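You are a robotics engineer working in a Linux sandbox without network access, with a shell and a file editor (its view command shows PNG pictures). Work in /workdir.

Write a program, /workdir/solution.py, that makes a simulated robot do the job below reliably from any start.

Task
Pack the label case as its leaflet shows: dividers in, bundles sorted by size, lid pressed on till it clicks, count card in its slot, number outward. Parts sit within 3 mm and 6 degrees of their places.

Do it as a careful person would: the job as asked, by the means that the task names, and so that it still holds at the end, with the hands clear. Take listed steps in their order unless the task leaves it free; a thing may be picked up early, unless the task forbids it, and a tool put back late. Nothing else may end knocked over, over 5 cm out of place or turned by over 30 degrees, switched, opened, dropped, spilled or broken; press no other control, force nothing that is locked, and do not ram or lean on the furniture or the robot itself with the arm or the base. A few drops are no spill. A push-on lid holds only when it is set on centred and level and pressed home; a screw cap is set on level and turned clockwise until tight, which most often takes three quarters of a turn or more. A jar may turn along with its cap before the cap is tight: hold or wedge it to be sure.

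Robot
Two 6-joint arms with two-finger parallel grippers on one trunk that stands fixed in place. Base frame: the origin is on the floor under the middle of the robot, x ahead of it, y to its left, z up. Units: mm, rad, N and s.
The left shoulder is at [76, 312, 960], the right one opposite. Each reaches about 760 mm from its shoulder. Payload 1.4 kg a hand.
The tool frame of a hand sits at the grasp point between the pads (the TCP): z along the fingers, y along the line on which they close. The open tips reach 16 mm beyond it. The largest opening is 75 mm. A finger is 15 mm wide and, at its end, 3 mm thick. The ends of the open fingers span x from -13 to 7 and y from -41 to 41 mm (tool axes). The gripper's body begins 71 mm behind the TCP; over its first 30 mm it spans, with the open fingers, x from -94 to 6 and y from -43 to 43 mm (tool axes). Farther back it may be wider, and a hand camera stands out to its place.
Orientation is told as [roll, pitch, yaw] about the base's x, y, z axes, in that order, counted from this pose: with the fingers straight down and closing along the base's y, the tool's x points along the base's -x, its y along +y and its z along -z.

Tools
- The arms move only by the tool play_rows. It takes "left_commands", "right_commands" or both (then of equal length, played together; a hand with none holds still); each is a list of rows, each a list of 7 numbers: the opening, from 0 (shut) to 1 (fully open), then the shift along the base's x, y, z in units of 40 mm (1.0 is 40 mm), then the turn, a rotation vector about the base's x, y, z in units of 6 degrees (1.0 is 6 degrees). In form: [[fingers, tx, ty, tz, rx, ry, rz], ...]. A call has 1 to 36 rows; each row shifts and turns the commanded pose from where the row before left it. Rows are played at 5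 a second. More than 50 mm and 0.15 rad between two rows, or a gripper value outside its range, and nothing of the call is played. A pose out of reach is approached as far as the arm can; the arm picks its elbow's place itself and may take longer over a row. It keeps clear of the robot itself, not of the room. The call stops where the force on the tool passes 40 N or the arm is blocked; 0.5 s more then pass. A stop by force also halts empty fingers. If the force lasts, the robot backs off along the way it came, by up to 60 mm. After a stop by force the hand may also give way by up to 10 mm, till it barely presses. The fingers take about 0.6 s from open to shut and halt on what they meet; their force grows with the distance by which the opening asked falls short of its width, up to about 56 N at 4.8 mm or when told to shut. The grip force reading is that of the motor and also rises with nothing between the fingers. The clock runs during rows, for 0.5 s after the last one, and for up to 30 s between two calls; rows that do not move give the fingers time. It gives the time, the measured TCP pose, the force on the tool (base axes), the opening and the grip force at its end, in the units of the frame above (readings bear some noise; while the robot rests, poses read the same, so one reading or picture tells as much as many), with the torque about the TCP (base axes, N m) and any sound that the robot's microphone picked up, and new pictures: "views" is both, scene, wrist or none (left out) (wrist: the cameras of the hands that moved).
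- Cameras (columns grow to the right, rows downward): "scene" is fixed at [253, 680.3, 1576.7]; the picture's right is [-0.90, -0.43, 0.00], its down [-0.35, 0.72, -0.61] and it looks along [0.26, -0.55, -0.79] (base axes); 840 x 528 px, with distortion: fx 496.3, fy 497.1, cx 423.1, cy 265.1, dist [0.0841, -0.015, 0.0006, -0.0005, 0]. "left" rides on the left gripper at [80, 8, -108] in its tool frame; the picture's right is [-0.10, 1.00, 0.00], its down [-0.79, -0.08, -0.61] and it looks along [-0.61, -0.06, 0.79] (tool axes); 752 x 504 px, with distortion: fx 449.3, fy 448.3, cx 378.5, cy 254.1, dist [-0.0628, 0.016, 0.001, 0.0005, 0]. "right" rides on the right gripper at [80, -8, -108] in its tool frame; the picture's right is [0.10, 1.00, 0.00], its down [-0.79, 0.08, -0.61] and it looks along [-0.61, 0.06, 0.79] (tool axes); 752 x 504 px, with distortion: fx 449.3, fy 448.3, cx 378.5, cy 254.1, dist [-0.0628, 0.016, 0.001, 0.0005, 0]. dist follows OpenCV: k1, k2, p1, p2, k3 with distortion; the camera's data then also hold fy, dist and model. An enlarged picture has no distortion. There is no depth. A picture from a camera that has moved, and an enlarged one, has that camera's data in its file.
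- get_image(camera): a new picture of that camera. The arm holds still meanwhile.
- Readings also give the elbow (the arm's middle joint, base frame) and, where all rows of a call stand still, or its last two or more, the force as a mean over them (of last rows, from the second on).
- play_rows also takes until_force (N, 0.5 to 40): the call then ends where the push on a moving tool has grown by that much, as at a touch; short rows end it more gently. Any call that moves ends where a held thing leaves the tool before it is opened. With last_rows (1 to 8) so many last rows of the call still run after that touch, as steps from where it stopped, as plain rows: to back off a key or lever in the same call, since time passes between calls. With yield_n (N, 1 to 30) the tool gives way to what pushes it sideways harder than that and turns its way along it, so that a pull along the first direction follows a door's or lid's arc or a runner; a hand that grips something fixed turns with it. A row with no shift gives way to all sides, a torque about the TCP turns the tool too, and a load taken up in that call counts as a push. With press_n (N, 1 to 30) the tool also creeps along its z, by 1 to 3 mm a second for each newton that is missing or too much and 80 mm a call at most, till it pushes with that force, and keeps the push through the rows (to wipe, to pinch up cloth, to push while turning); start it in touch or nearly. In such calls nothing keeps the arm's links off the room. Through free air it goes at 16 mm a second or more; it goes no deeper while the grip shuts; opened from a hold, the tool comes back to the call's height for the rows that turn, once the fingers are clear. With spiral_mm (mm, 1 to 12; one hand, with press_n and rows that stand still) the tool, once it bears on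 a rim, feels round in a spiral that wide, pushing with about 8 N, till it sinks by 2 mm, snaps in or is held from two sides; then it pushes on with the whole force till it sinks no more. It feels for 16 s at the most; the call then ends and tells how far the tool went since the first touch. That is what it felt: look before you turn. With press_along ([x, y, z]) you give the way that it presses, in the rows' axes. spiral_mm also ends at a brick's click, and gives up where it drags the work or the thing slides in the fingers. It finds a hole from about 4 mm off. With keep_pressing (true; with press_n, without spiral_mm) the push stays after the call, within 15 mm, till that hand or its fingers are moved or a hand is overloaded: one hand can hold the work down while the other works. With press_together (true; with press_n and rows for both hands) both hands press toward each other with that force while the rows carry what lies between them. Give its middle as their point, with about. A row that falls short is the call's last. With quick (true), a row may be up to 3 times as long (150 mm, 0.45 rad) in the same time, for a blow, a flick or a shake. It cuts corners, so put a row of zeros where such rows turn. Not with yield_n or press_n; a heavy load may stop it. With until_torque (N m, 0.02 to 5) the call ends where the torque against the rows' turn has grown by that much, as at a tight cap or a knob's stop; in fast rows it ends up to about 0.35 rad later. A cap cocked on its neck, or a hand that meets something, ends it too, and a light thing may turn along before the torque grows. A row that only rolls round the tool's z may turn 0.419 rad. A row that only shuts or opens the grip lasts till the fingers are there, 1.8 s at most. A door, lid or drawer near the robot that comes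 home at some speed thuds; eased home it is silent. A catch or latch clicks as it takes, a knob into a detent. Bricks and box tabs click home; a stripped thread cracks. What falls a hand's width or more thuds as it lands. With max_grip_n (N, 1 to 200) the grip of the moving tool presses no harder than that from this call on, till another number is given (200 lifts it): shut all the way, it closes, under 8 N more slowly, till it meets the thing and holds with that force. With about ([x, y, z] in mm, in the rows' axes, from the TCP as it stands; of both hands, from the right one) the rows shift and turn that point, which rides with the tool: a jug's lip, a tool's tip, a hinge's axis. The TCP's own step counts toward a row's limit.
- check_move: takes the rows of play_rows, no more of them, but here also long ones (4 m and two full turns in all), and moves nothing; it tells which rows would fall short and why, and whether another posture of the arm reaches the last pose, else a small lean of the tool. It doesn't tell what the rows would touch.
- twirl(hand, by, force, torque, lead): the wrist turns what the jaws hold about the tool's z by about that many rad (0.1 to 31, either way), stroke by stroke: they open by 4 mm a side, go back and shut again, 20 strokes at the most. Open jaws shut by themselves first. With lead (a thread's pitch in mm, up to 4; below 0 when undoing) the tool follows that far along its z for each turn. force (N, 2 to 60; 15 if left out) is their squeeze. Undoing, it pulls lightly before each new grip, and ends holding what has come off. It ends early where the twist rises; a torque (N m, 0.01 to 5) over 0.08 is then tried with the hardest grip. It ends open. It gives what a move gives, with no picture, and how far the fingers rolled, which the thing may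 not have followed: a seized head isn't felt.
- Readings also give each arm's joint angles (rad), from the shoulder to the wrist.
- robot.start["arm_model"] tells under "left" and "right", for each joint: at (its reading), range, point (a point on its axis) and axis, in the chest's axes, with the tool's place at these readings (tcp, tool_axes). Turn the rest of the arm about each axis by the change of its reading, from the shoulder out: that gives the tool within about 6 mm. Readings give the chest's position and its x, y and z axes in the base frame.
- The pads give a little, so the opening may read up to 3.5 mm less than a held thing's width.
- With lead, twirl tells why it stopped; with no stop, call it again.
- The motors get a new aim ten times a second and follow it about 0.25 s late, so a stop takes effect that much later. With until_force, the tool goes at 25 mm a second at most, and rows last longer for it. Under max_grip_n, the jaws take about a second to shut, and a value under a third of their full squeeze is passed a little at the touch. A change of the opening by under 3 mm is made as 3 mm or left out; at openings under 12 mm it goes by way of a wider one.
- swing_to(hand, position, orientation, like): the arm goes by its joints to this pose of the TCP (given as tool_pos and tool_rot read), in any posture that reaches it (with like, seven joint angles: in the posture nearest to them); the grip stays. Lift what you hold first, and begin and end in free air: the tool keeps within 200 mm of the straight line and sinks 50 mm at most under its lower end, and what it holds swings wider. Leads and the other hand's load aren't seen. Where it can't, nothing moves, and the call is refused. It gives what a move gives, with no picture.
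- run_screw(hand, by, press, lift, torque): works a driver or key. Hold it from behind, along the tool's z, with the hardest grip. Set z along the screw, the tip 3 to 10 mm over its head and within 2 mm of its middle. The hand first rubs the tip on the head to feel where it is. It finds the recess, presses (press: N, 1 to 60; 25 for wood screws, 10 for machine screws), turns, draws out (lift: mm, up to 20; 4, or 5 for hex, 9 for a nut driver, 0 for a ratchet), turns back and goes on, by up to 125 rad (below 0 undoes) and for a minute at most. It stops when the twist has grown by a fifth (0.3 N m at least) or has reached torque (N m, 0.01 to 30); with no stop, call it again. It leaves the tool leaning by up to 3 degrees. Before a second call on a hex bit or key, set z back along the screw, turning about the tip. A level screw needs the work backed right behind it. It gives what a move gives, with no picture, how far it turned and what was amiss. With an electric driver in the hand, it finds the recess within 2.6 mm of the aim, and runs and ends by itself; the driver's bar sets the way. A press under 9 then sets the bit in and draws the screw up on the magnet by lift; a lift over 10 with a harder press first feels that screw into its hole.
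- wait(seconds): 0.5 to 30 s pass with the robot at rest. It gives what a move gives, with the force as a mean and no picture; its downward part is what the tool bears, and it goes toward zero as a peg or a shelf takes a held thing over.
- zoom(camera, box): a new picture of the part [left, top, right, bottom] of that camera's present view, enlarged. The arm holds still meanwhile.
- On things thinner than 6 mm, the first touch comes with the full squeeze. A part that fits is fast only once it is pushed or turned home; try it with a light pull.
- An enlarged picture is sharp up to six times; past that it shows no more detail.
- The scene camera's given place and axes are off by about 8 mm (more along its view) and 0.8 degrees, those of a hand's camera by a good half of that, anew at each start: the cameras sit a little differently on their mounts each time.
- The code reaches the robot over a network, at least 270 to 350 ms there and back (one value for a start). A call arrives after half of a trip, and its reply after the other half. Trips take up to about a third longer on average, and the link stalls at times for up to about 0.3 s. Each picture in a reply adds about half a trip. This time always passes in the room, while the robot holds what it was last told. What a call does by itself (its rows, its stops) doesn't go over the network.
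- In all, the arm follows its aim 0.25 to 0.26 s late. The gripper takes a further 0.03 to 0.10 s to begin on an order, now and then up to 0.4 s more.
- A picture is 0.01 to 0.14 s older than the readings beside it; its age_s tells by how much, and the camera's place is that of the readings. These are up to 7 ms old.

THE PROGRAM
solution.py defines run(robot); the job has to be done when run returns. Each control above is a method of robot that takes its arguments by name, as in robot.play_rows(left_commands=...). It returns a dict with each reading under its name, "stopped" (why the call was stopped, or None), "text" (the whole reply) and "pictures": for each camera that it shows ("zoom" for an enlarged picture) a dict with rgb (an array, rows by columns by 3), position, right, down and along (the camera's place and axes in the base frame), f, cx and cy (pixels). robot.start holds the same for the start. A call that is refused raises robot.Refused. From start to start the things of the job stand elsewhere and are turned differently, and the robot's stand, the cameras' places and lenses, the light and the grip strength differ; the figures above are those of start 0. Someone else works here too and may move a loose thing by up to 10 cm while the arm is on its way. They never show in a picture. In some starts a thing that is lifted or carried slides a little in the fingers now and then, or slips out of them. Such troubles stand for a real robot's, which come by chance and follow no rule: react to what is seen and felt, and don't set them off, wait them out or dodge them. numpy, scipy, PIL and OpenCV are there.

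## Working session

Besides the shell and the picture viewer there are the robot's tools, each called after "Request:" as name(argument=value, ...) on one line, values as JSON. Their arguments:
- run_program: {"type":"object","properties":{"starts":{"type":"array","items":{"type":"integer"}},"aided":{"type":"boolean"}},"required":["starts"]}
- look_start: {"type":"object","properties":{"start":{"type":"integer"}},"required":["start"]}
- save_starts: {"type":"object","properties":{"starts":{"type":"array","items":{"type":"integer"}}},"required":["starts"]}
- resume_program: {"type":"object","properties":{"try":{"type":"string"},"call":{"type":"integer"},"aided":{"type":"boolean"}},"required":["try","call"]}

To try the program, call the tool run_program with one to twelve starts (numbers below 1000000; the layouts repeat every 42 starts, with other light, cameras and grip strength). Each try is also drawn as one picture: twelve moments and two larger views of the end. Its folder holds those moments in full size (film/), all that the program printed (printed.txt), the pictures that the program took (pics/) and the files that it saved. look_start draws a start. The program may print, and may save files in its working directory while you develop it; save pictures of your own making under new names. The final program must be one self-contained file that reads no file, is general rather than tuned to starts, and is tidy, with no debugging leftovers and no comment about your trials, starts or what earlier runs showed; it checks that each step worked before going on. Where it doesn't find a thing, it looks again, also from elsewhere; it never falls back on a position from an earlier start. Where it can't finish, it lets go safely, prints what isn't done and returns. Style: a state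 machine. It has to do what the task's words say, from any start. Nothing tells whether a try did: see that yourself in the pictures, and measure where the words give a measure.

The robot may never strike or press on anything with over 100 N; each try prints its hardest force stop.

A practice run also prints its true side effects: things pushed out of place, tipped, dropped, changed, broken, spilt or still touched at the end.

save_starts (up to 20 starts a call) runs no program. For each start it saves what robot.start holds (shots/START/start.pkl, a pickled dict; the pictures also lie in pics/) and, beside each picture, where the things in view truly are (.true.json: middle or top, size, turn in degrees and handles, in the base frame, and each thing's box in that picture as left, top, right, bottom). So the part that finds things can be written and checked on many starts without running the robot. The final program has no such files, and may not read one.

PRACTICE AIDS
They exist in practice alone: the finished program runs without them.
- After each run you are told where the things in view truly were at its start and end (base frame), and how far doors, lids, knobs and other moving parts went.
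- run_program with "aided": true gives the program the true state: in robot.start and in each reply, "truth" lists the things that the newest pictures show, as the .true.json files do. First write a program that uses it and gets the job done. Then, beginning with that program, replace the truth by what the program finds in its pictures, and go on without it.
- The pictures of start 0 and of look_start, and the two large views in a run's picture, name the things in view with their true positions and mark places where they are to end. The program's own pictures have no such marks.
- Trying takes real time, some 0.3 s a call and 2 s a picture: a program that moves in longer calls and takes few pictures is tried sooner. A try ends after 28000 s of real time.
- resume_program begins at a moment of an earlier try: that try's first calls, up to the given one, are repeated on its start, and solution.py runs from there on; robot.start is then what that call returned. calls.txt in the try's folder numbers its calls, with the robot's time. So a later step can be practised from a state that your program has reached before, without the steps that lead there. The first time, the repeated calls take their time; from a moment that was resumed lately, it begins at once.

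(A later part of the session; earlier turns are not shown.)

View /workdir/pics/m1.png

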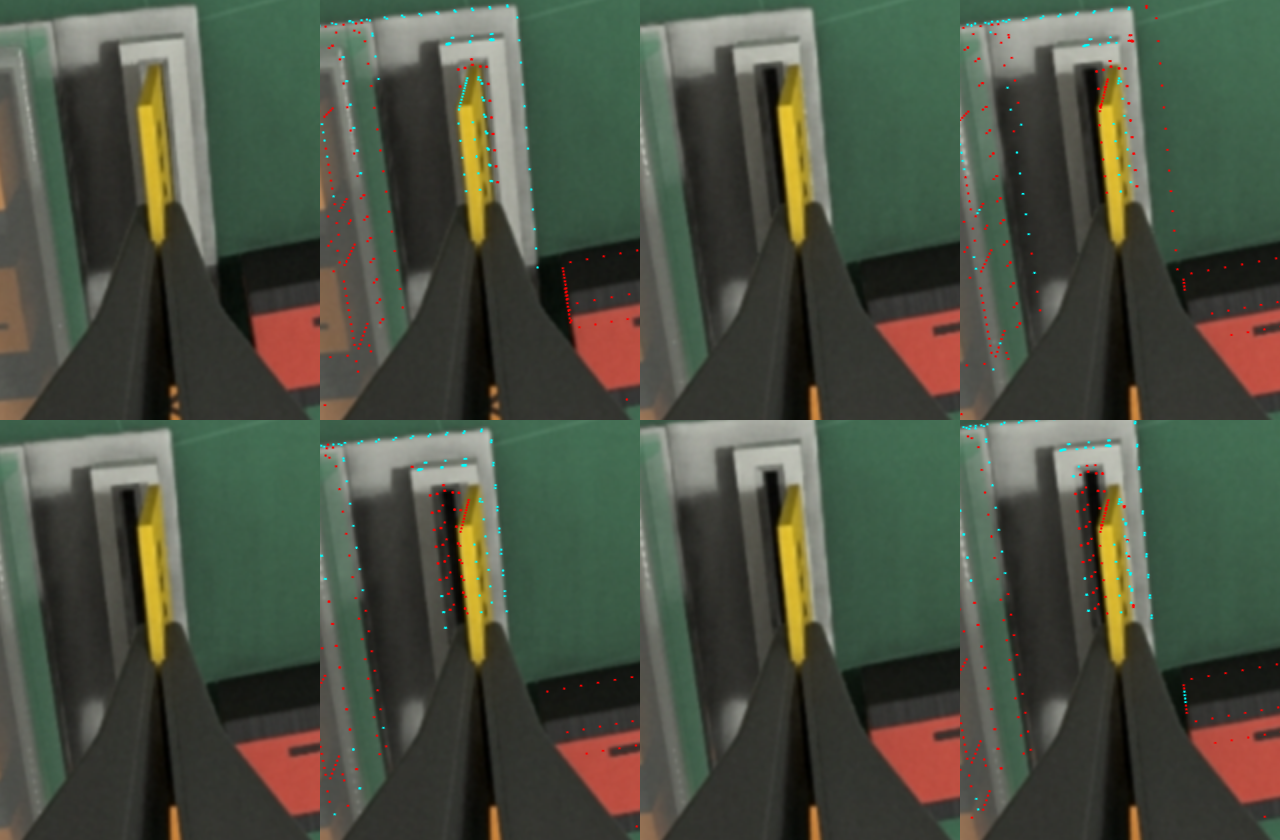

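```bash
cd /workdir && wc -l dev/src/*.py && cat dev/src/10_geometry.py dev/src/20_parts.py dev/src/30_vision.py
```

```text
   72 dev/src/10_geometry.py
  161 dev/src/20_parts.py
  334 dev/src/30_vision.py
  209 dev/src/40_arm.py
  242 dev/src/50_workplace.py
  286 dev/src/60_planning.py
  473 dev/src/70_packer.py
 1777 total
"""Packs the label case: dividers, bundles by size, lid, count card.

Everything is worked out in the board frame: origin on the work board where the middle of the trough
stands at first, x away from the size stickers, y along the trough to the XL end, z up; mm and rad.
Each hand camera is located by fitting the edges of the known station to its picture, which also
calibrates the arm as the job goes on. The state machine is the class Packer at the end.
"""
import copy
import functools
import itertools
from collections import namedtuple

import cv2
import numpy as np
from scipy.spatial.transform import Rotation

# ----------------------------------------------------------------------------------- geometry

X, Y, Z = np.eye(3)
CORNERS = np.array(list(itertools.product((-1, 1), repeat=3)))
BOX_EDGES = CORNERS[[(a, b) for a in range(8) for b in range(a) if a ^ b in (1, 2, 4)]]


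def pose(place=(0, 0, 0), axes=np.eye(3)):
    place, axes = np.asarray(place, float), np.asarray(axes, float)
    T = np.zeros(np.broadcast_shapes(place.shape[:-1], axes.shape[:-2]) + (4, 4))
    T[..., :3, :3], T[..., :3, 3], T[..., 3, 3] = axes, place, 1
    return T


def turn(axis, angle=1.0):
    vector = np.asarray(angle, float)[..., None] * axis
    axes = Rotation.from_rotvec(vector.reshape(-1, 3)).as_matrix()
    return pose(axes=axes.reshape(vector.shape + (3,)))


def inverse(T):
    return np.linalg.inv(T)


def apply(T, points):
    points = np.asarray(points, float)
    shift = T[..., :3, 3] if points.ndim == 1 else T[..., None, :3, 3]
    return points @ np.swapaxes(T[..., :3, :3], -1, -2) + shift


def nudged(T, step):
    """T shifted by step[:3] and turned about its own origin by the rotation vector step[3:]."""
    return pose(T[..., :3, 3] + step[..., :3], (turn(step[..., 3:]) @ T)[..., :3, :3])


def difference(A, B):
    """The step that nudges B onto A."""
    shift, rotation = A[..., :3, 3] - B[..., :3, 3], A[..., :3, :3] @ np.swapaxes(B[..., :3, :3], -1, -2)
    return np.concatenate([shift, Rotation.from_matrix(rotation.reshape(-1, 3, 3)).as_rotvec().reshape(shift.shape)], -1)


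def length(vectors):
    return np.linalg.norm(vectors, axis=-1)


def levelled(T):
    """T set down on the board, with only its turn about z kept."""
    return pose(T[:3, 3] * (1, 1, 0)) @ turn(Z, np.arctan2(T[1, 0], T[0, 0]))


def spread(shift, angle, frame=np.eye(4)):
    """Covariance of a pose with these standard deviations along and about the frame's axes."""
    axes = np.kron(np.eye(2), frame[:3, :3])
    return axes @ np.diag(np.r_[np.ones(3) * shift, np.ones(3) * angle] ** 2) @ axes.T


# -------------------------------------------------------------------------------------- parts

COLOURS = dict(bench=(165, 161, 154), mat=(70, 110, 89), case=(182, 181, 181), wood=(158, 116, 74), ply=(158, 116, 74),
               cloth=(54, 54, 54), white=(220, 215, 206), card=(195, 160, 28), glass=(192, 195, 196),
               xl=(88, 152, 97), xxl=(82, 127, 186), xxxl=(205, 130, 53), red=(180, 64, 58),
               purple=(145, 110, 190), gloom=(40, 27, 14), smoke=(96, 106, 102))
SIZES = ("xl", "xxl", "xxxl")
BUNDLES = SIZES + ("red", "purple")
UNKNOWN = "cloth"  # A bundle that lies so that its coloured band doesn't show.
PLATES = ("divider", "card")

BOARD_HEIGHT = 740.0
BOARD_X, BOARD_Y, BENCH = (-257.3, 71.6), (-319.5, 319.5), -10.0
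FLOOR, LEDGE, RIM, CARD_RIM, HOLDER_RIM, LEAD_IN, LID_TOP = 4.0, 7.9, 17.0, 15.0, 11.0, 1.2, 15.3
STICKER_X, STICKER_Y = -45.65, dict(xl=110.9, xxl=28.15, xxxl=-55.1)
DIVIDER_Y = (-20.2, 76.6)
BUNDLE_Y = dict(xl=(96.7, 125.1), xxl=(56.6, 28.2, -0.2), xxxl=(-40.1, -68.5, -96.9, -125.3))
CARD_SLOT = (-50.6, -116.3)
HOLDERS = {(-87.6, 245.0): "card", (-32.6, 245.0): "divider", (22.4, 245.0): "divider"}

Step = namedtuple("Step", "kind goal")
STEPS = ([Step("divider", pose((0, y, FLOOR + 13))) for y in DIVIDER_Y]
         + [Step(size, pose((0, y, FLOOR + 12))) for size in SIZES for y in BUNDLE_Y[size]]
         + [Step("lid", pose((0, 0, LEDGE + 12.3))), Step("card", pose((*CARD_SLOT, FLOOR + 20)) @ turn(Z, np.pi / 2))])

Box = namedtuple("Box", "material pose half")


def box(material, x, y, z):
    spans = np.sort([x, y, z])
    return Box(material, pose(spans.mean(1)), np.ptp(spans, axis=1) / 2)


def walls(material, middle, outer, inner, z):
    (x, y), found = middle, []
    for s in (-1, 1):
        found.append(box(material, (x + s * inner[0], x + s * outer[0]), (y - outer[1], y + outer[1]), z))
        found.append(box(material, (x - outer[0], x + outer[0]), (y + s * inner[1], y + s * outer[1]), z))
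    return found


def bevel(material, middle, axis, half_length, size):
    """A square bar standing on one edge: the lead-in of a rib or a wall, or a cut corner."""
    return Box(material, pose(middle) @ turn(axis, np.pi / 4), np.where(axis, half_length, size / 2 ** 0.5))


def pocket(material, middle, outer, inner, z):
    """Four walls with a lead-in round their inner top edge."""
    (x, y), (wide, long), neck = middle, np.add(inner, LEAD_IN), z[1] - LEAD_IN
    found = walls(material, middle, outer, inner, (z[0], neck)) + walls(material, middle, outer, (wide, long), (neck, z[1]))
    for s in (-1, 1):
        found.append(bevel(material, (x + s * wide, y, neck), Y, long, LEAD_IN))
        found.append(bevel(material, (x, y + s * long, neck), X, wide, LEAD_IN))
    return found


def board_boxes():
    found = [box("mat", BOARD_X, BOARD_Y, (-0.5, 0)), box("ply", BOARD_X, BOARD_Y, (BENCH, -0.1))]
    for (x, y), kind in HOLDERS.items():
        wide, long = dict(card=(1.5, 22.8), divider=(1.85, 24.3))[kind]
        found += pocket("wood", (x, y), (8, 29.05), (wide, long), (0, HOLDER_RIM))
        found.append(box("gloom", (x - wide, x + wide), (y - long, y + long), (9.4, 9.6)))
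    return found


def case_boxes():
    found = [box("case", (-59.7, 31.55), (-148.2, 148.2), (0, FLOOR))]
    found += walls("case", (0, 0), (31.7, 148.2), (26, 143), (1, LEDGE))
    found += pocket("case", (0, 0), (26.65, 143.45), (23.55, 140.2), (FLOOR, RIM))
    found += pocket("case", CARD_SLOT, (6.0, 27.05), (1.45, 22.75), (FLOOR, CARD_RIM))
    for y, side, end in itertools.product(DIVIDER_Y, (-3.4, 3.4), (-1, 1)):
        found.append(box("case", (end * 19.6, end * 24), (y + side - 1.53, y + side + 1.53), (FLOOR, RIM - 1.15)))
        found.append(bevel("case", (end * 21.8, y + side, RIM - 1.15), X, 2.2, 1.53))
    for size, y in STICKER_Y.items():
        found.append(box(size, (STICKER_X - 10.05, STICKER_X + 10.05), (y - 24.05, y + 24.05), (FLOOR, FLOOR + 0.2)))
    return found


SHAPES = {size: [box("cloth", (-22.1, 22.1), (-13.9, 13.9), (-11.6, 11.6)), box(size, (-22.4, 22.4), (-8.9, 8.9), (-12, 12))]
          for size in BUNDLES + (UNKNOWN,)}
SHAPES.update(divider=[box("white", (-23.1, 23.1), (-1.2, 1.2), (-11.3, 11.3)), box("white", (-21.4, 21.4), (-1.2, 1.2), (-13, 13)),
                       *(bevel("white", (x, 0, z), Y, 1.2, 1.7) for x in (-21.4, 21.4) for z in (-11.3, 11.3))],
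              card=[box("card", (-22, 22), (-1, 1), (-20, 20))],
              lid=[box("smoke", (-30.1, 30.1), (-146.9, 146.9), (-12.2, 12.2)), box("glass", (-30.1, 30.1), (-146.9, 146.9), (12.2, LID_TOP)),
                   box("case", (-6.9, 6.9), (-27.7, 27.7), (LID_TOP, 35.6))],
              robot=[box("cloth", (-100, 150), (-600, 600), (830, 853))],
              board=board_boxes(), case=case_boxes(), station=board_boxes() + case_boxes())


class Thing:
    """A rigid thing made of boxes. A bundle's print is on its +z face, the card's on its +y face."""

    def __init__(self, kind, where):
        self.kind, self.pose, self.print_seen, self.packed = kind, where, False, False
        boxes = SHAPES[kind]
        self.frames = np.array([b.pose for b in boxes])
        self.halves = np.array([b.half for b in boxes])
        self.colours = np.array([COLOURS[b.material] for b in boxes], float)
        self.clear = np.array([b.material in ("glass", "smoke") for b in boxes])
        self.half = self.halves.max(0)
        top_only = BOX_EDGES[(BOX_EDGES[:, :, 2] > 0).all(1)]
        self.edges = np.concatenate([apply(b.pose, (BOX_EDGES if b.half[2] > 0.3 else top_only) * b.half)
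                                     for b in boxes])

    @property
    def middle(self):
        return self.pose[:3, 3]

    def reach(self, where, direction=Z):
        """How far the thing extends from its middle in a direction, when posed so."""
        return np.abs(direction @ where[..., :3, :3]) @ self.half

    def covers(self, where):
        return (np.abs(apply(inverse(self.pose), where[:3, 3])) < self.half)[:2].all()

    def outline(self):
        """Points along the edges of its main box, in its own axes."""
        ends = apply(self.frames[0], BOX_EDGES * self.half)
        return np.concatenate([np.linspace(a, b, 2 + int(length(b - a) / 12)) for a, b in ends])

    def twins(self):
        """The turns that leave it as good as unchanged."""
        axes = dict(card=[], divider=[X, Y, Z]).get(self.kind, [Z])
        return np.array([np.eye(4)] + [turn(axis, np.pi) for axis in axes])


class Solids:
    """The boxes of several things, for casting rays at. A lid that is packed counts as opaque unless see_in is set."""

    def __init__(self, things, see_in=True):
        self.frames = np.concatenate([t.pose @ t.frames for t in things])
        self.halves = np.concatenate([t.halves for t in things])
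        self.colours = np.concatenate([t.colours for t in things])
        self.clear = np.concatenate([t.clear & (see_in or not t.packed) for t in things])

    def cast(self, eye, rays):
        """For each unit ray: the distance to the first opaque box, its normal there, and the colour seen."""
        axes, rows = self.frames[:, :3, :3], np.arange(len(rays))
        start = np.einsum("mji,mj->im", axes, eye - self.frames[:, :3, 3]).astype(np.float32)[:, None]
        slope = (rays @ axes.transpose(2, 1, 0) + 1e-9).astype(np.float32)
        middle, half = -start / slope, self.halves.T.astype(np.float32)[:, None] / np.abs(slope)
        entry = middle - half
        distance = entry.max(0)
        distance[(distance > (middle + half).min(0)) | (distance < 0)] = np.inf

        def first(allowed):
            masked = np.where(allowed, distance, np.inf)
            index = masked.argmin(1)
            face, hit = entry[:, rows, index].argmax(0), np.isfinite(masked[rows, index])[:, None]
            normal = np.where(hit, -np.sign(slope[face, rows, index])[:, None] * axes[index, :, face], Z)
            colour = np.where(hit, self.colours[index], COLOURS["bench"])
            return masked[rows, index], normal, colour

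        depth, normal, seen = first(~self.clear)
        seen = seen * (0.53 + 0.47 * np.maximum(normal[:, 2:], 0))
        if self.clear.any():
            glass_depth, _, glass = first(self.clear)
            seen += 0.28 * (glass_depth < depth)[:, None] * (glass - seen)
        return depth, normal, seen


# ------------------------------------------------------------------------------------- vision

# One finger's outline as the hand camera sees it (tool axes, y from the pad outwards): up the
# outer edge, over the tip and down the far edge of the pad.
FINGER = np.array([[6.04, 22.87, -49.0], [5.98, 13.22, -25.75], [5.88, 7.56, -11.94], [5.71, 6.13, -3.3],
                   [5.91, 2.59, 15.5], [5.0, 0.15, 15.57], [-5.22, 0.04, 15.21], [-17.84, 0.05, 1.17],
                   [-32.99, 1.1, -15.45], [-44.75, 1.91, -28.38]])

Probes = namedtuple("Probes", "points pixels normals contrast doubt")
Fit = namedtuple("Fit", "pose information share count")


def contrast(before, after):
    return np.log((after + 15) / (before + 15))


def hue_and_brightness(change):
    return change - change.mean(-1, keepdims=True), change.mean(-1)


def chroma(rgb):
    logs = np.log(np.asarray(rgb, np.float32) + 10)
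    return logs - logs.mean(-1, keepdims=True)


class View:
    """A picture, with the pose that its camera is believed to have."""

    def __init__(self, picture):
        self.image = cv2.GaussianBlur(np.asarray(picture["rgb"], np.float32), (0, 0), 0.7)
        self.size = np.array(self.image.shape[1::-1])
        self.lens = np.array([[picture["f"], 0, picture["cx"]],
                              [0, picture.get("fy", picture["f"]), picture["cy"]], [0, 0, 1.0]])
        self.distortion = np.array(picture.get("dist", np.zeros(5)), float)
        axes = Rotation.from_matrix(np.c_[picture["right"], picture["down"], picture["along"]]).as_matrix()
        self.pose = pose(picture["position"], axes)
        self.free = np.ones(self.image.shape[:2], np.uint8)

    @property
    def eye(self):
        return self.pose[:3, 3]

    def project(self, points):
        local = (points - self.eye) @ self.pose[:3, :3]
        depth = np.maximum(local[..., 2], 0.1)
        x, y, (k1, k2, p1, p2) = local[..., 0] / depth, local[..., 1] / depth, self.distortion[:4]
        r = np.minimum(x * x + y * y, 2.5)
        gain = 1 + k1 * r + k2 * r * r + 2 * p1 * np.clip(y, -2, 2) + 2 * p2 * np.clip(x, -2, 2)
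        return np.stack([x * gain + p2 * r, y * gain + p1 * r], -1) * np.diag(self.lens)[:2] + self.lens[:2, 2]

    def rays(self, pixels):
        flat = cv2.undistortPoints(np.asarray(pixels, float).reshape(-1, 1, 2), self.lens, self.distortion)[:, 0]
        rays = np.c_[flat, np.ones(len(flat))] @ self.pose[:3, :3].T
        return rays / length(rays)[:, None]

    def on_level(self, pixel, z):
        ray = self.rays(pixel)[0]
        return self.eye + ray * (z - self.eye[2]) / min(ray[2], -0.01)

    def shows(self, pixels):
        inside = ((pixels > 4) & (pixels < self.size - 5)).all(-1)
        index = np.clip(pixels, 0, self.size - 1).astype(int)
        return inside & (self.free[index[..., 1], index[..., 0]] > 0)

    def colours(self, pixels):
        grid = pixels.astype(np.float32).reshape(len(pixels), -1, 2)
        found = cv2.remap(self.image, grid, None, cv2.INTER_LINEAR, borderMode=cv2.BORDER_REPLICATE)
        return found.reshape(pixels.shape[:-1] + (3,))

    def hide_hand(self, tool, opening):
        """Marks the part of the picture that the hand's own fingers and body cover."""
        root = [[-80, 2, -60], [6, 2, -66], [6, 29, -66], [6, 28, -56]]
        outlines = [(np.r_[FINGER, root] + Y * opening / 2) * (1, side, 1) for side in (-1, 1)]
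        outlines.append(np.array([[7, -45, -62], [7, 45, -62], [7, 45, -90], [7, -45, -90]]))
        covered = np.zeros_like(self.free)
        for outline in outlines:
            cv2.fillPoly(covered, [self.project(apply(tool, outline)).round().astype(np.int32)], 1)
        self.free = 1 - cv2.dilate(covered, np.ones((9, 9)))

< truncated lines 323-327 >
...ge * np.float32(COLOURS["mat"] / np.median(mat, 0) if len(mat) > 200 else 1)

    def materials(self):
        """A mask for each material, from the colour of each pixel."""
        rgb, names = self.balanced, BUNDLES + ("card", "mat", "wood", "case")
        hues, known = chroma(rgb), chroma([COLOURS[name] for name in names])
        nearest = (hues @ known.T - (known ** 2).sum(1) / 2).argmax(-1)
        masks = {name: nearest == index for index, name in enumerate(names)}
        brightness = rgb.max(-1)
        masks["cloth"] = (masks["case"] & (brightness < 75)) | (brightness < 28)
        masks["white"] = masks["case"] & (brightness > 85) & (length(hues - known[-1]) < 0.11)
        return {name: mask & (self.free > 0) for name, mask in masks.items()}

    def glossy_materials(self):
        """The same masks, widened for gloss: it greys a bundle's cloth, and fades its band to the hue of wood or board."""
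        rgb, masks, known = self.balanced, self.materials, chroma([COLOURS[name] for name in BUNDLES])
        nearest = (chroma(rgb) @ (known.T / length(known))).argmax(-1)
        faded = masks["wood"] | masks["mat"] & (rgb.max(-1) > 148)
        bands = {name: masks[name] | faded & (nearest == index) for index, name in enumerate(BUNDLES)}
        return masks | bands | dict(cloth=masks["cloth"] | masks["case"] & (rgb.max(-1) < 100))


def edge_probes(view, thing, others):
    """Points on the thing's edges that should show, with the change of colour expected across each."""
    ends = apply(thing.pose, thing.edges)
    spans = ends[:, 1] - ends[:, 0]
    pixels_per_mm = view.lens[0, 0] / np.maximum(length(ends.mean(1) - view.eye), 90)
    sizes = length(spans) * pixels_per_mm
    counts = np.clip(sizes / 8, 1 if len(ends) > 100 else np.clip(sizes / 2.5, 1, 12), 100).astype(int)
    edge = np.repeat(np.arange(len(ends)), counts)
    along = (np.arange(len(edge)) - (np.cumsum(counts) - counts)[edge] + 0.5) / counts[edge]
    points = ends[edge, 0] + along[:, None] * spans[edge]
    pixels = view.project(points)
    tangents = (view.project(points + 0.001 * spans[edge]) - pixels) * 1000
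    keep = view.shows(pixels) & (length(tangents) * np.minimum(along, 1 - along) > 2)
    solids = Solids([thing] + others)
    sight = points[keep] - view.eye
    depths = Solids([thing] + others, thing.kind != "case").cast(view.eye, sight / length(sight)[:, None])[0]
    keep[keep] = depths > length(sight) - 0.15
    if keep.sum() < 8:
        return None
    points, pixels, tangents = points[keep], pixels[keep], tangents[keep]
    normals = tangents[:, ::-1] * (-1, 1) / length(tangents)[:, None]
    (_, facing_a, seen_a), (_, facing_b, seen_b) = (solids.cast(view.eye, view.rays(pixels + k * normals)) for k in (-1.5, 1.5))
    change, shaded = contrast(seen_a, seen_b), np.minimum(facing_a[:, 2], facing_b[:, 2]) < 0.6
    doubt = 0.15 * shaded + 0.4 * (thing.kind == "divider")  # How bright a divider looks depends on the shadows.
    keep = length(change) > 0.06
    if keep.sum() < 8:
        return None
    return Probes(points[keep], pixels[keep], normals[keep], change[keep], doubt[keep])


def finger_probes(view, tool, opening):
    points, normals = [], []
    for side, k in itertools.product((-1, 1), range(len(FINGER) - 1)):
        a, b = apply(tool, (FINGER[k:k + 2] + Y * opening / 2) * (1, side, 1))
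        tangent = view.project(b) - view.project(a)
        count = max(6, int(length(tangent) / 5))
        along = np.linspace(0.05, 0.95, count) if length(b - a) > 5 else np.linspace(0.4, 0.6, count)
        points.append(a + along[:, None] * (b - a))
        normals.append(np.tile(side * tangent[::-1] * (-1, 1) / length(tangent), (count, 1)))
    points = np.concatenate(points)
    return Probes(points, view.project(points), np.concatenate(normals), np.full(points.shape, 0.8),
                  np.full(len(points), 0.15))


def edge_matches(view, probes, radius):
    """For each probe, the offsets along its normal of the likeliest edges, and their scores."""
    steps = np.arange(-radius - 3, radius + 4)
    lines = probes.pixels[:, None] + steps[:, None] * probes.normals[:, None]
    across = probes.normals[:, None, ::-1] * (1, -1)
    profile = sum(view.colours(lines + k * across) for k in (-1.5, 0, 1.5)) / 3
    slope = length(profile[:, 2:] - profile[:, :-2])
    before, here, after = slope[:, 1:-3], slope[:, 2:-2], slope[:, 3:-1]
    hue, brightness = hue_and_brightness(contrast(profile[:, 1:-5], profile[:, 5:-1]))
    due_hue, due_brightness = hue_and_brightness(0.85 * probes.contrast[:, None])
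    doubt = probes.doubt[:, None]
    misfit = (length(hue - due_hue) / (0.03 + 0.4 * length(due_hue) + 0.03 * (doubt > 0))) ** 2
    misfit += ((brightness - due_brightness) / (0.1 + 0.35 * np.abs(due_brightness) + 0.5 * length(due_hue) + doubt)) ** 2
    strength = np.minimum(np.hypot(2.5 * length(hue), brightness) / np.minimum(np.hypot(2.5 * length(due_hue), due_brightness), 0.15), 1)
    scores = np.exp(-0.5 * misfit) * strength ** 2 * ((here > before) & (here >= after) & (here > 3))
    offsets = steps[3:-3] + np.clip(0.5 * (before - after) / np.minimum(before - 2 * here + after, -1e-6), -1, 1)
    best = np.argsort(-scores, 1)[:, :5]
    return np.take_along_axis(offsets, best, 1), np.take_along_axis(scores, best, 1)


def fit_pose(view, probe, expected, covariance, radius, start=None, camera=False):
    """Fits a pose so that the edges given by probe(pose) fall on edges of the picture.

    The pose is a thing's, or with camera=True the view's own. It is drawn towards the expected
    one as the covariance allows; edges are first sought within radius pixels.
    """
    current, stiffness = expected if start is None else start, np.linalg.inv(covariance)
    radii = [int(r) for r in (radius, radius / 2, radius / 5) if r >= 5] + [4, 3]
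    for radius in radii:
        probes = probe(current)
        if probes is None:
            return Fit(expected, np.zeros((6, 6)), 0.0, 0)
        moved = view.project(probes.points + 0.05 * np.eye(3)[:, None]) - probes.pixels
        slopes = (moved * probes.normals).sum(2).T / 0.05
        slopes = np.c_[slopes, np.cross(probes.points - current[:3, 3], slopes)] * (-1 if camera else 1)
        offsets, scores = edge_matches(view, probes, radius)
        pull, step = stiffness @ difference(current, expected), np.zeros(6)
        for blur in np.geomspace(0.6 * radius, max(0.6, radius / 10), 14):
            votes = scores * np.exp(-0.5 * ((offsets - (slopes @ step)[:, None]) / blur) ** 2)
            total = votes.sum(1)
            weights = total / (total + 0.08) * np.sqrt(scores.max(1))
            weighted = slopes.T * weights / (2 * blur) ** 2
            targets = (votes * offsets).sum(1) / (total + 1e-12)
            step = np.linalg.solve(weighted @ slopes + stiffness, weighted @ targets - pull)
        current = nudged(current, step)
    hue, brightness = hue_and_brightness(probes.contrast)
    matched = weights[np.hypot(2.5 * length(hue), brightness) > 0.15] > 0.35
    return Fit(current, weighted @ slopes, float(matched.sum() / max(len(matched), 1)), len(matched))


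def fit_camera(view, landmark, others, expected, covariance, radius):
    def probe(where):
        trial.pose = where
        return edge_probes(trial, landmark, others)

    trial = copy.copy(view)
    return fit_pose(trial, probe, expected, covariance, radius, camera=True)


def fit_thing(view, kind, expected, others, covariance, radius):
    """Fits a thing close to where it is expected, and from farther off if that matches clearly better."""
    near, far = (fit_pose(view, lambda where: edge_probes(view, Thing(kind, where), others), expected, covariance, r)
                 for r in (4, radius))
    return far if far.share > near.share + 0.03 else near


def loosened(fit, covariance):
    return fit._replace(information=fit.information @ np.linalg.inv(np.eye(6) + covariance @ fit.information))


def merged(fits):
    first, information = fits[0].pose, sum(fit.information for fit in fits)
    pull = sum(fit.information @ difference(fit.pose, first) for fit in fits)
    step = np.linalg.solve(information + np.linalg.inv(spread(30, 0.1)), pull)
    return fits[0]._replace(pose=nudged(first, step), information=information)


def blobs(mask, least):
    """The middles and areas of the patches of a mask, largest first."""
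    mask = cv2.morphologyEx(mask.astype(np.uint8), cv2.MORPH_CLOSE, np.ones((3, 3)))
    _, _, stats, middles = cv2.connectedComponentsWithStats(cv2.morphologyEx(mask, cv2.MORPH_OPEN, np.ones((3, 3))))
    return sorted(((m, s[4]) for m, s in zip(middles[1:], stats[1:]) if s[4] >= least), key=lambda b: -b[1])


def find_case(view, model, contents=()):
    """Seeks the size stickers in a view whose frame has z = 0 on the board.

    Returns the case's rough pose in that frame and the camera's fit in the case's own frame, or None.
    """
    def agreement(case, material, points):
        pixels = view.project(apply(case, points))
        shown = view.materials[material][tuple(pixels[view.shows(pixels)].astype(int).T[::-1])]
        return (shown.sum() + 1) / (len(shown) + 2)

    marks = {size: [(STICKER_X + x, middle + y, FLOOR) for x in (-7, 7) for y in range(-20, 21, 5)]
             for size, middle in STICKER_Y.items()}
    marks["case"] = [(STICKER_X + x, y, FLOOR) for x in (-7, 0, 7) for y in (-22, -13, -4, 60, 70, 79)]
    marks["mat"] = [(x, y, 0) for x in (-85, -72, 60) for y in range(-200, 201, 20)]
    spots = {size: [view.on_level(m, FLOOR) for m, _ in blobs(view.materials[size], 20)[:10]] for size in SIZES}
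    guesses = []
    for first, second in itertools.combinations(SIZES, 2):
        for a, b in itertools.product(spots[first], spots[second]):
            if abs(length(a - b) / (STICKER_Y[first] - STICKER_Y[second]) - 1) < 0.25:
                middle = (STICKER_X, (STICKER_Y[first] + STICKER_Y[second]) / 2, FLOOR)
                guesses.append(pose((a + b) / 2) @ turn(Z, np.arctan2(b[0] - a[0], a[1] - b[1])) @ inverse(pose(middle)))
    guesses.sort(key=lambda case: -sum(agreement(case, *mark) for mark in marks.items()))
    found = [(case, fit_camera(view, Thing(model, pose()), list(contents), inverse(case) @ view.pose, spread(30, 0.08), 40))
             for case in guesses[:3]]
    return max((f for f in found if f[1].share > 0.5 and f[1].count > 120), key=lambda f: f[1].share, default=None)


def resting_turns(kind):
    """The ways in which a thing of this kind may be found lying, flat or propped on an edge."""
    half_turn, full_turn = (turn(Z, np.radians(np.arange(0, end, 10))) for end in (180, 360))
    if kind == UNKNOWN:
        return half_turn @ turn(X, np.pi / 2)
    if kind in BUNDLES:
        return np.concatenate([half_turn, half_turn @ turn(X, np.pi / 2), half_turn @ turn(Y, np.pi / 2),
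                               full_turn @ turn(X, 0.4), full_turn @ turn(Y, 0.35)])
    return np.concatenate([half_turn @ turn(X, np.pi / 2), half_turn, full_turn @ turn(X, 0.9)])


def match_patch(view, kind, pixel, level):
    """The few poses of a thing that rests on a level that would best explain the coloured patch at a pixel."""
    shrink = min(1.0, length(view.on_level(pixel, level) - view.eye) / view.lens[0, 0])
    thing, boxes = Thing(kind, None), SHAPES[kind][:2 if kind in BUNDLES else 1]
    crop = np.array([[shrink, 0, 64 - shrink * pixel[0]], [0, shrink, 64 - shrink * pixel[1]]])
    evidence = [cv2.warpAffine((2 * view.glossy_materials[b.material].astype(np.float32) - 1) * view.free, crop, (128, 128))
                for b in boxes]
    found = []
    for turned in resting_turns(kind):
        height = level + thing.reach(turned)
        where = pose(view.on_level(pixel, height)) @ turned
        eye, drawing = apply(inverse(where), view.eye), np.zeros((80, 80), np.uint8)
        for index, b in enumerate(boxes):
            corners = ((view.project(apply(where, CORNERS * b.half)) - pixel) * shrink + 40).round().astype(np.int32)
            for axis in (0, 2) if index else (0, 1, 2):
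                if abs(eye[axis]) > b.half[axis]:
                    cv2.fillConvexPoly(drawing, cv2.convexHull(corners[CORNERS[:, axis] * eye[axis] > 0]), index + 1)
        scores = [cv2.matchTemplate(e, (drawing == index + 1).astype(np.float32), cv2.TM_CCORR) * (index + 1)
                  for index, e in enumerate(evidence)]
        _, best, _, at = cv2.minMaxLoc(sum(scores) * (scores[0] > 0))
        found.append((best, pose(view.on_level(pixel + (np.array(at) - 24) / shrink, height)) @ turned))
    return [where for score, where in sorted(found, key=lambda f: -f[0])[:3] if score > 100]


def match_lid(view, bare):
    """The pose of the lid that would best explain where the bare board looks paler than elsewhere."""
    green, half, cell = chroma(COLOURS["mat"]), SHAPES["lid"][0].half, 3
    paleness = (np.clip(1 - chroma(view.balanced) @ green / (green @ green), 0, 0.5) - 0.2) * bare * view.free
    grid = np.moveaxis(np.mgrid[-480:300:cell, -480:480:cell, 2 * half[2]:2 * half[2] + 1], 0, -1)[:, :, 0]
    evidence = cv2.remap(paleness.astype(np.float32), view.project(grid).astype(np.float32), None, cv2.INTER_LINEAR)
    found = []
    for turned in turn(Z, np.radians(np.arange(0, 180, 2))):
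        drawing = np.zeros((111, 111), np.float32)
        for border, value in ((12, -1), (0, 1)):
            corners = apply(turned, CORNERS * (half + border))[:, 1::-1] / cell + 55
            cv2.fillConvexPoly(drawing, cv2.convexHull(corners.round().astype(np.int32)), value)
        _, best, _, (column, row) = cv2.minMaxLoc(cv2.matchTemplate(evidence, drawing, cv2.TM_CCORR))
        found.append((best, pose(grid[row + 55, column + 55] - half[2] * Z) @ turned))
    return [where for score, where in sorted(found, key=lambda f: -f[0])[:1] if score > 150]


def shows_print(view, thing, axis, others):
    """Whether the thing's face on this axis that is turned to the camera is printed; None if it can't be told."""
    eye = apply(inverse(thing.pose), view.eye)
    side = np.sign(eye[axis]) * thing.half[axis]
    reach = (4, 16)[axis == 1]
    grid = [np.insert([a, b], axis, side) for b in np.linspace(-reach, reach, 9) for a in np.arange(-18.0, 19)]
    points = apply(thing.pose, grid)
    sight, pixels = points - view.eye, view.project(points)
    shown = view.shows(pixels) & (Solids(others).cast(view.eye, sight / length(sight)[:, None])[0] > length(sight))
    steepness = (abs(eye[axis]) - abs(side)) / length(eye)
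    if steepness < 0.25 or shown.mean() < 0.7:
        return None
    brightness = (np.log(view.colours(pixels).mean(1) + 5) * shown).reshape(9, -1)
    strokes = np.percentile(cv2.morphologyEx(brightness, cv2.MORPH_BLACKHAT, np.ones((1, 9))).ravel()[shown], 90)
    if strokes > 0.09:
        return True
    return False if strokes < 0.055 and steepness * view.lens[0, 0] > 0.7 * length(eye) else None
```

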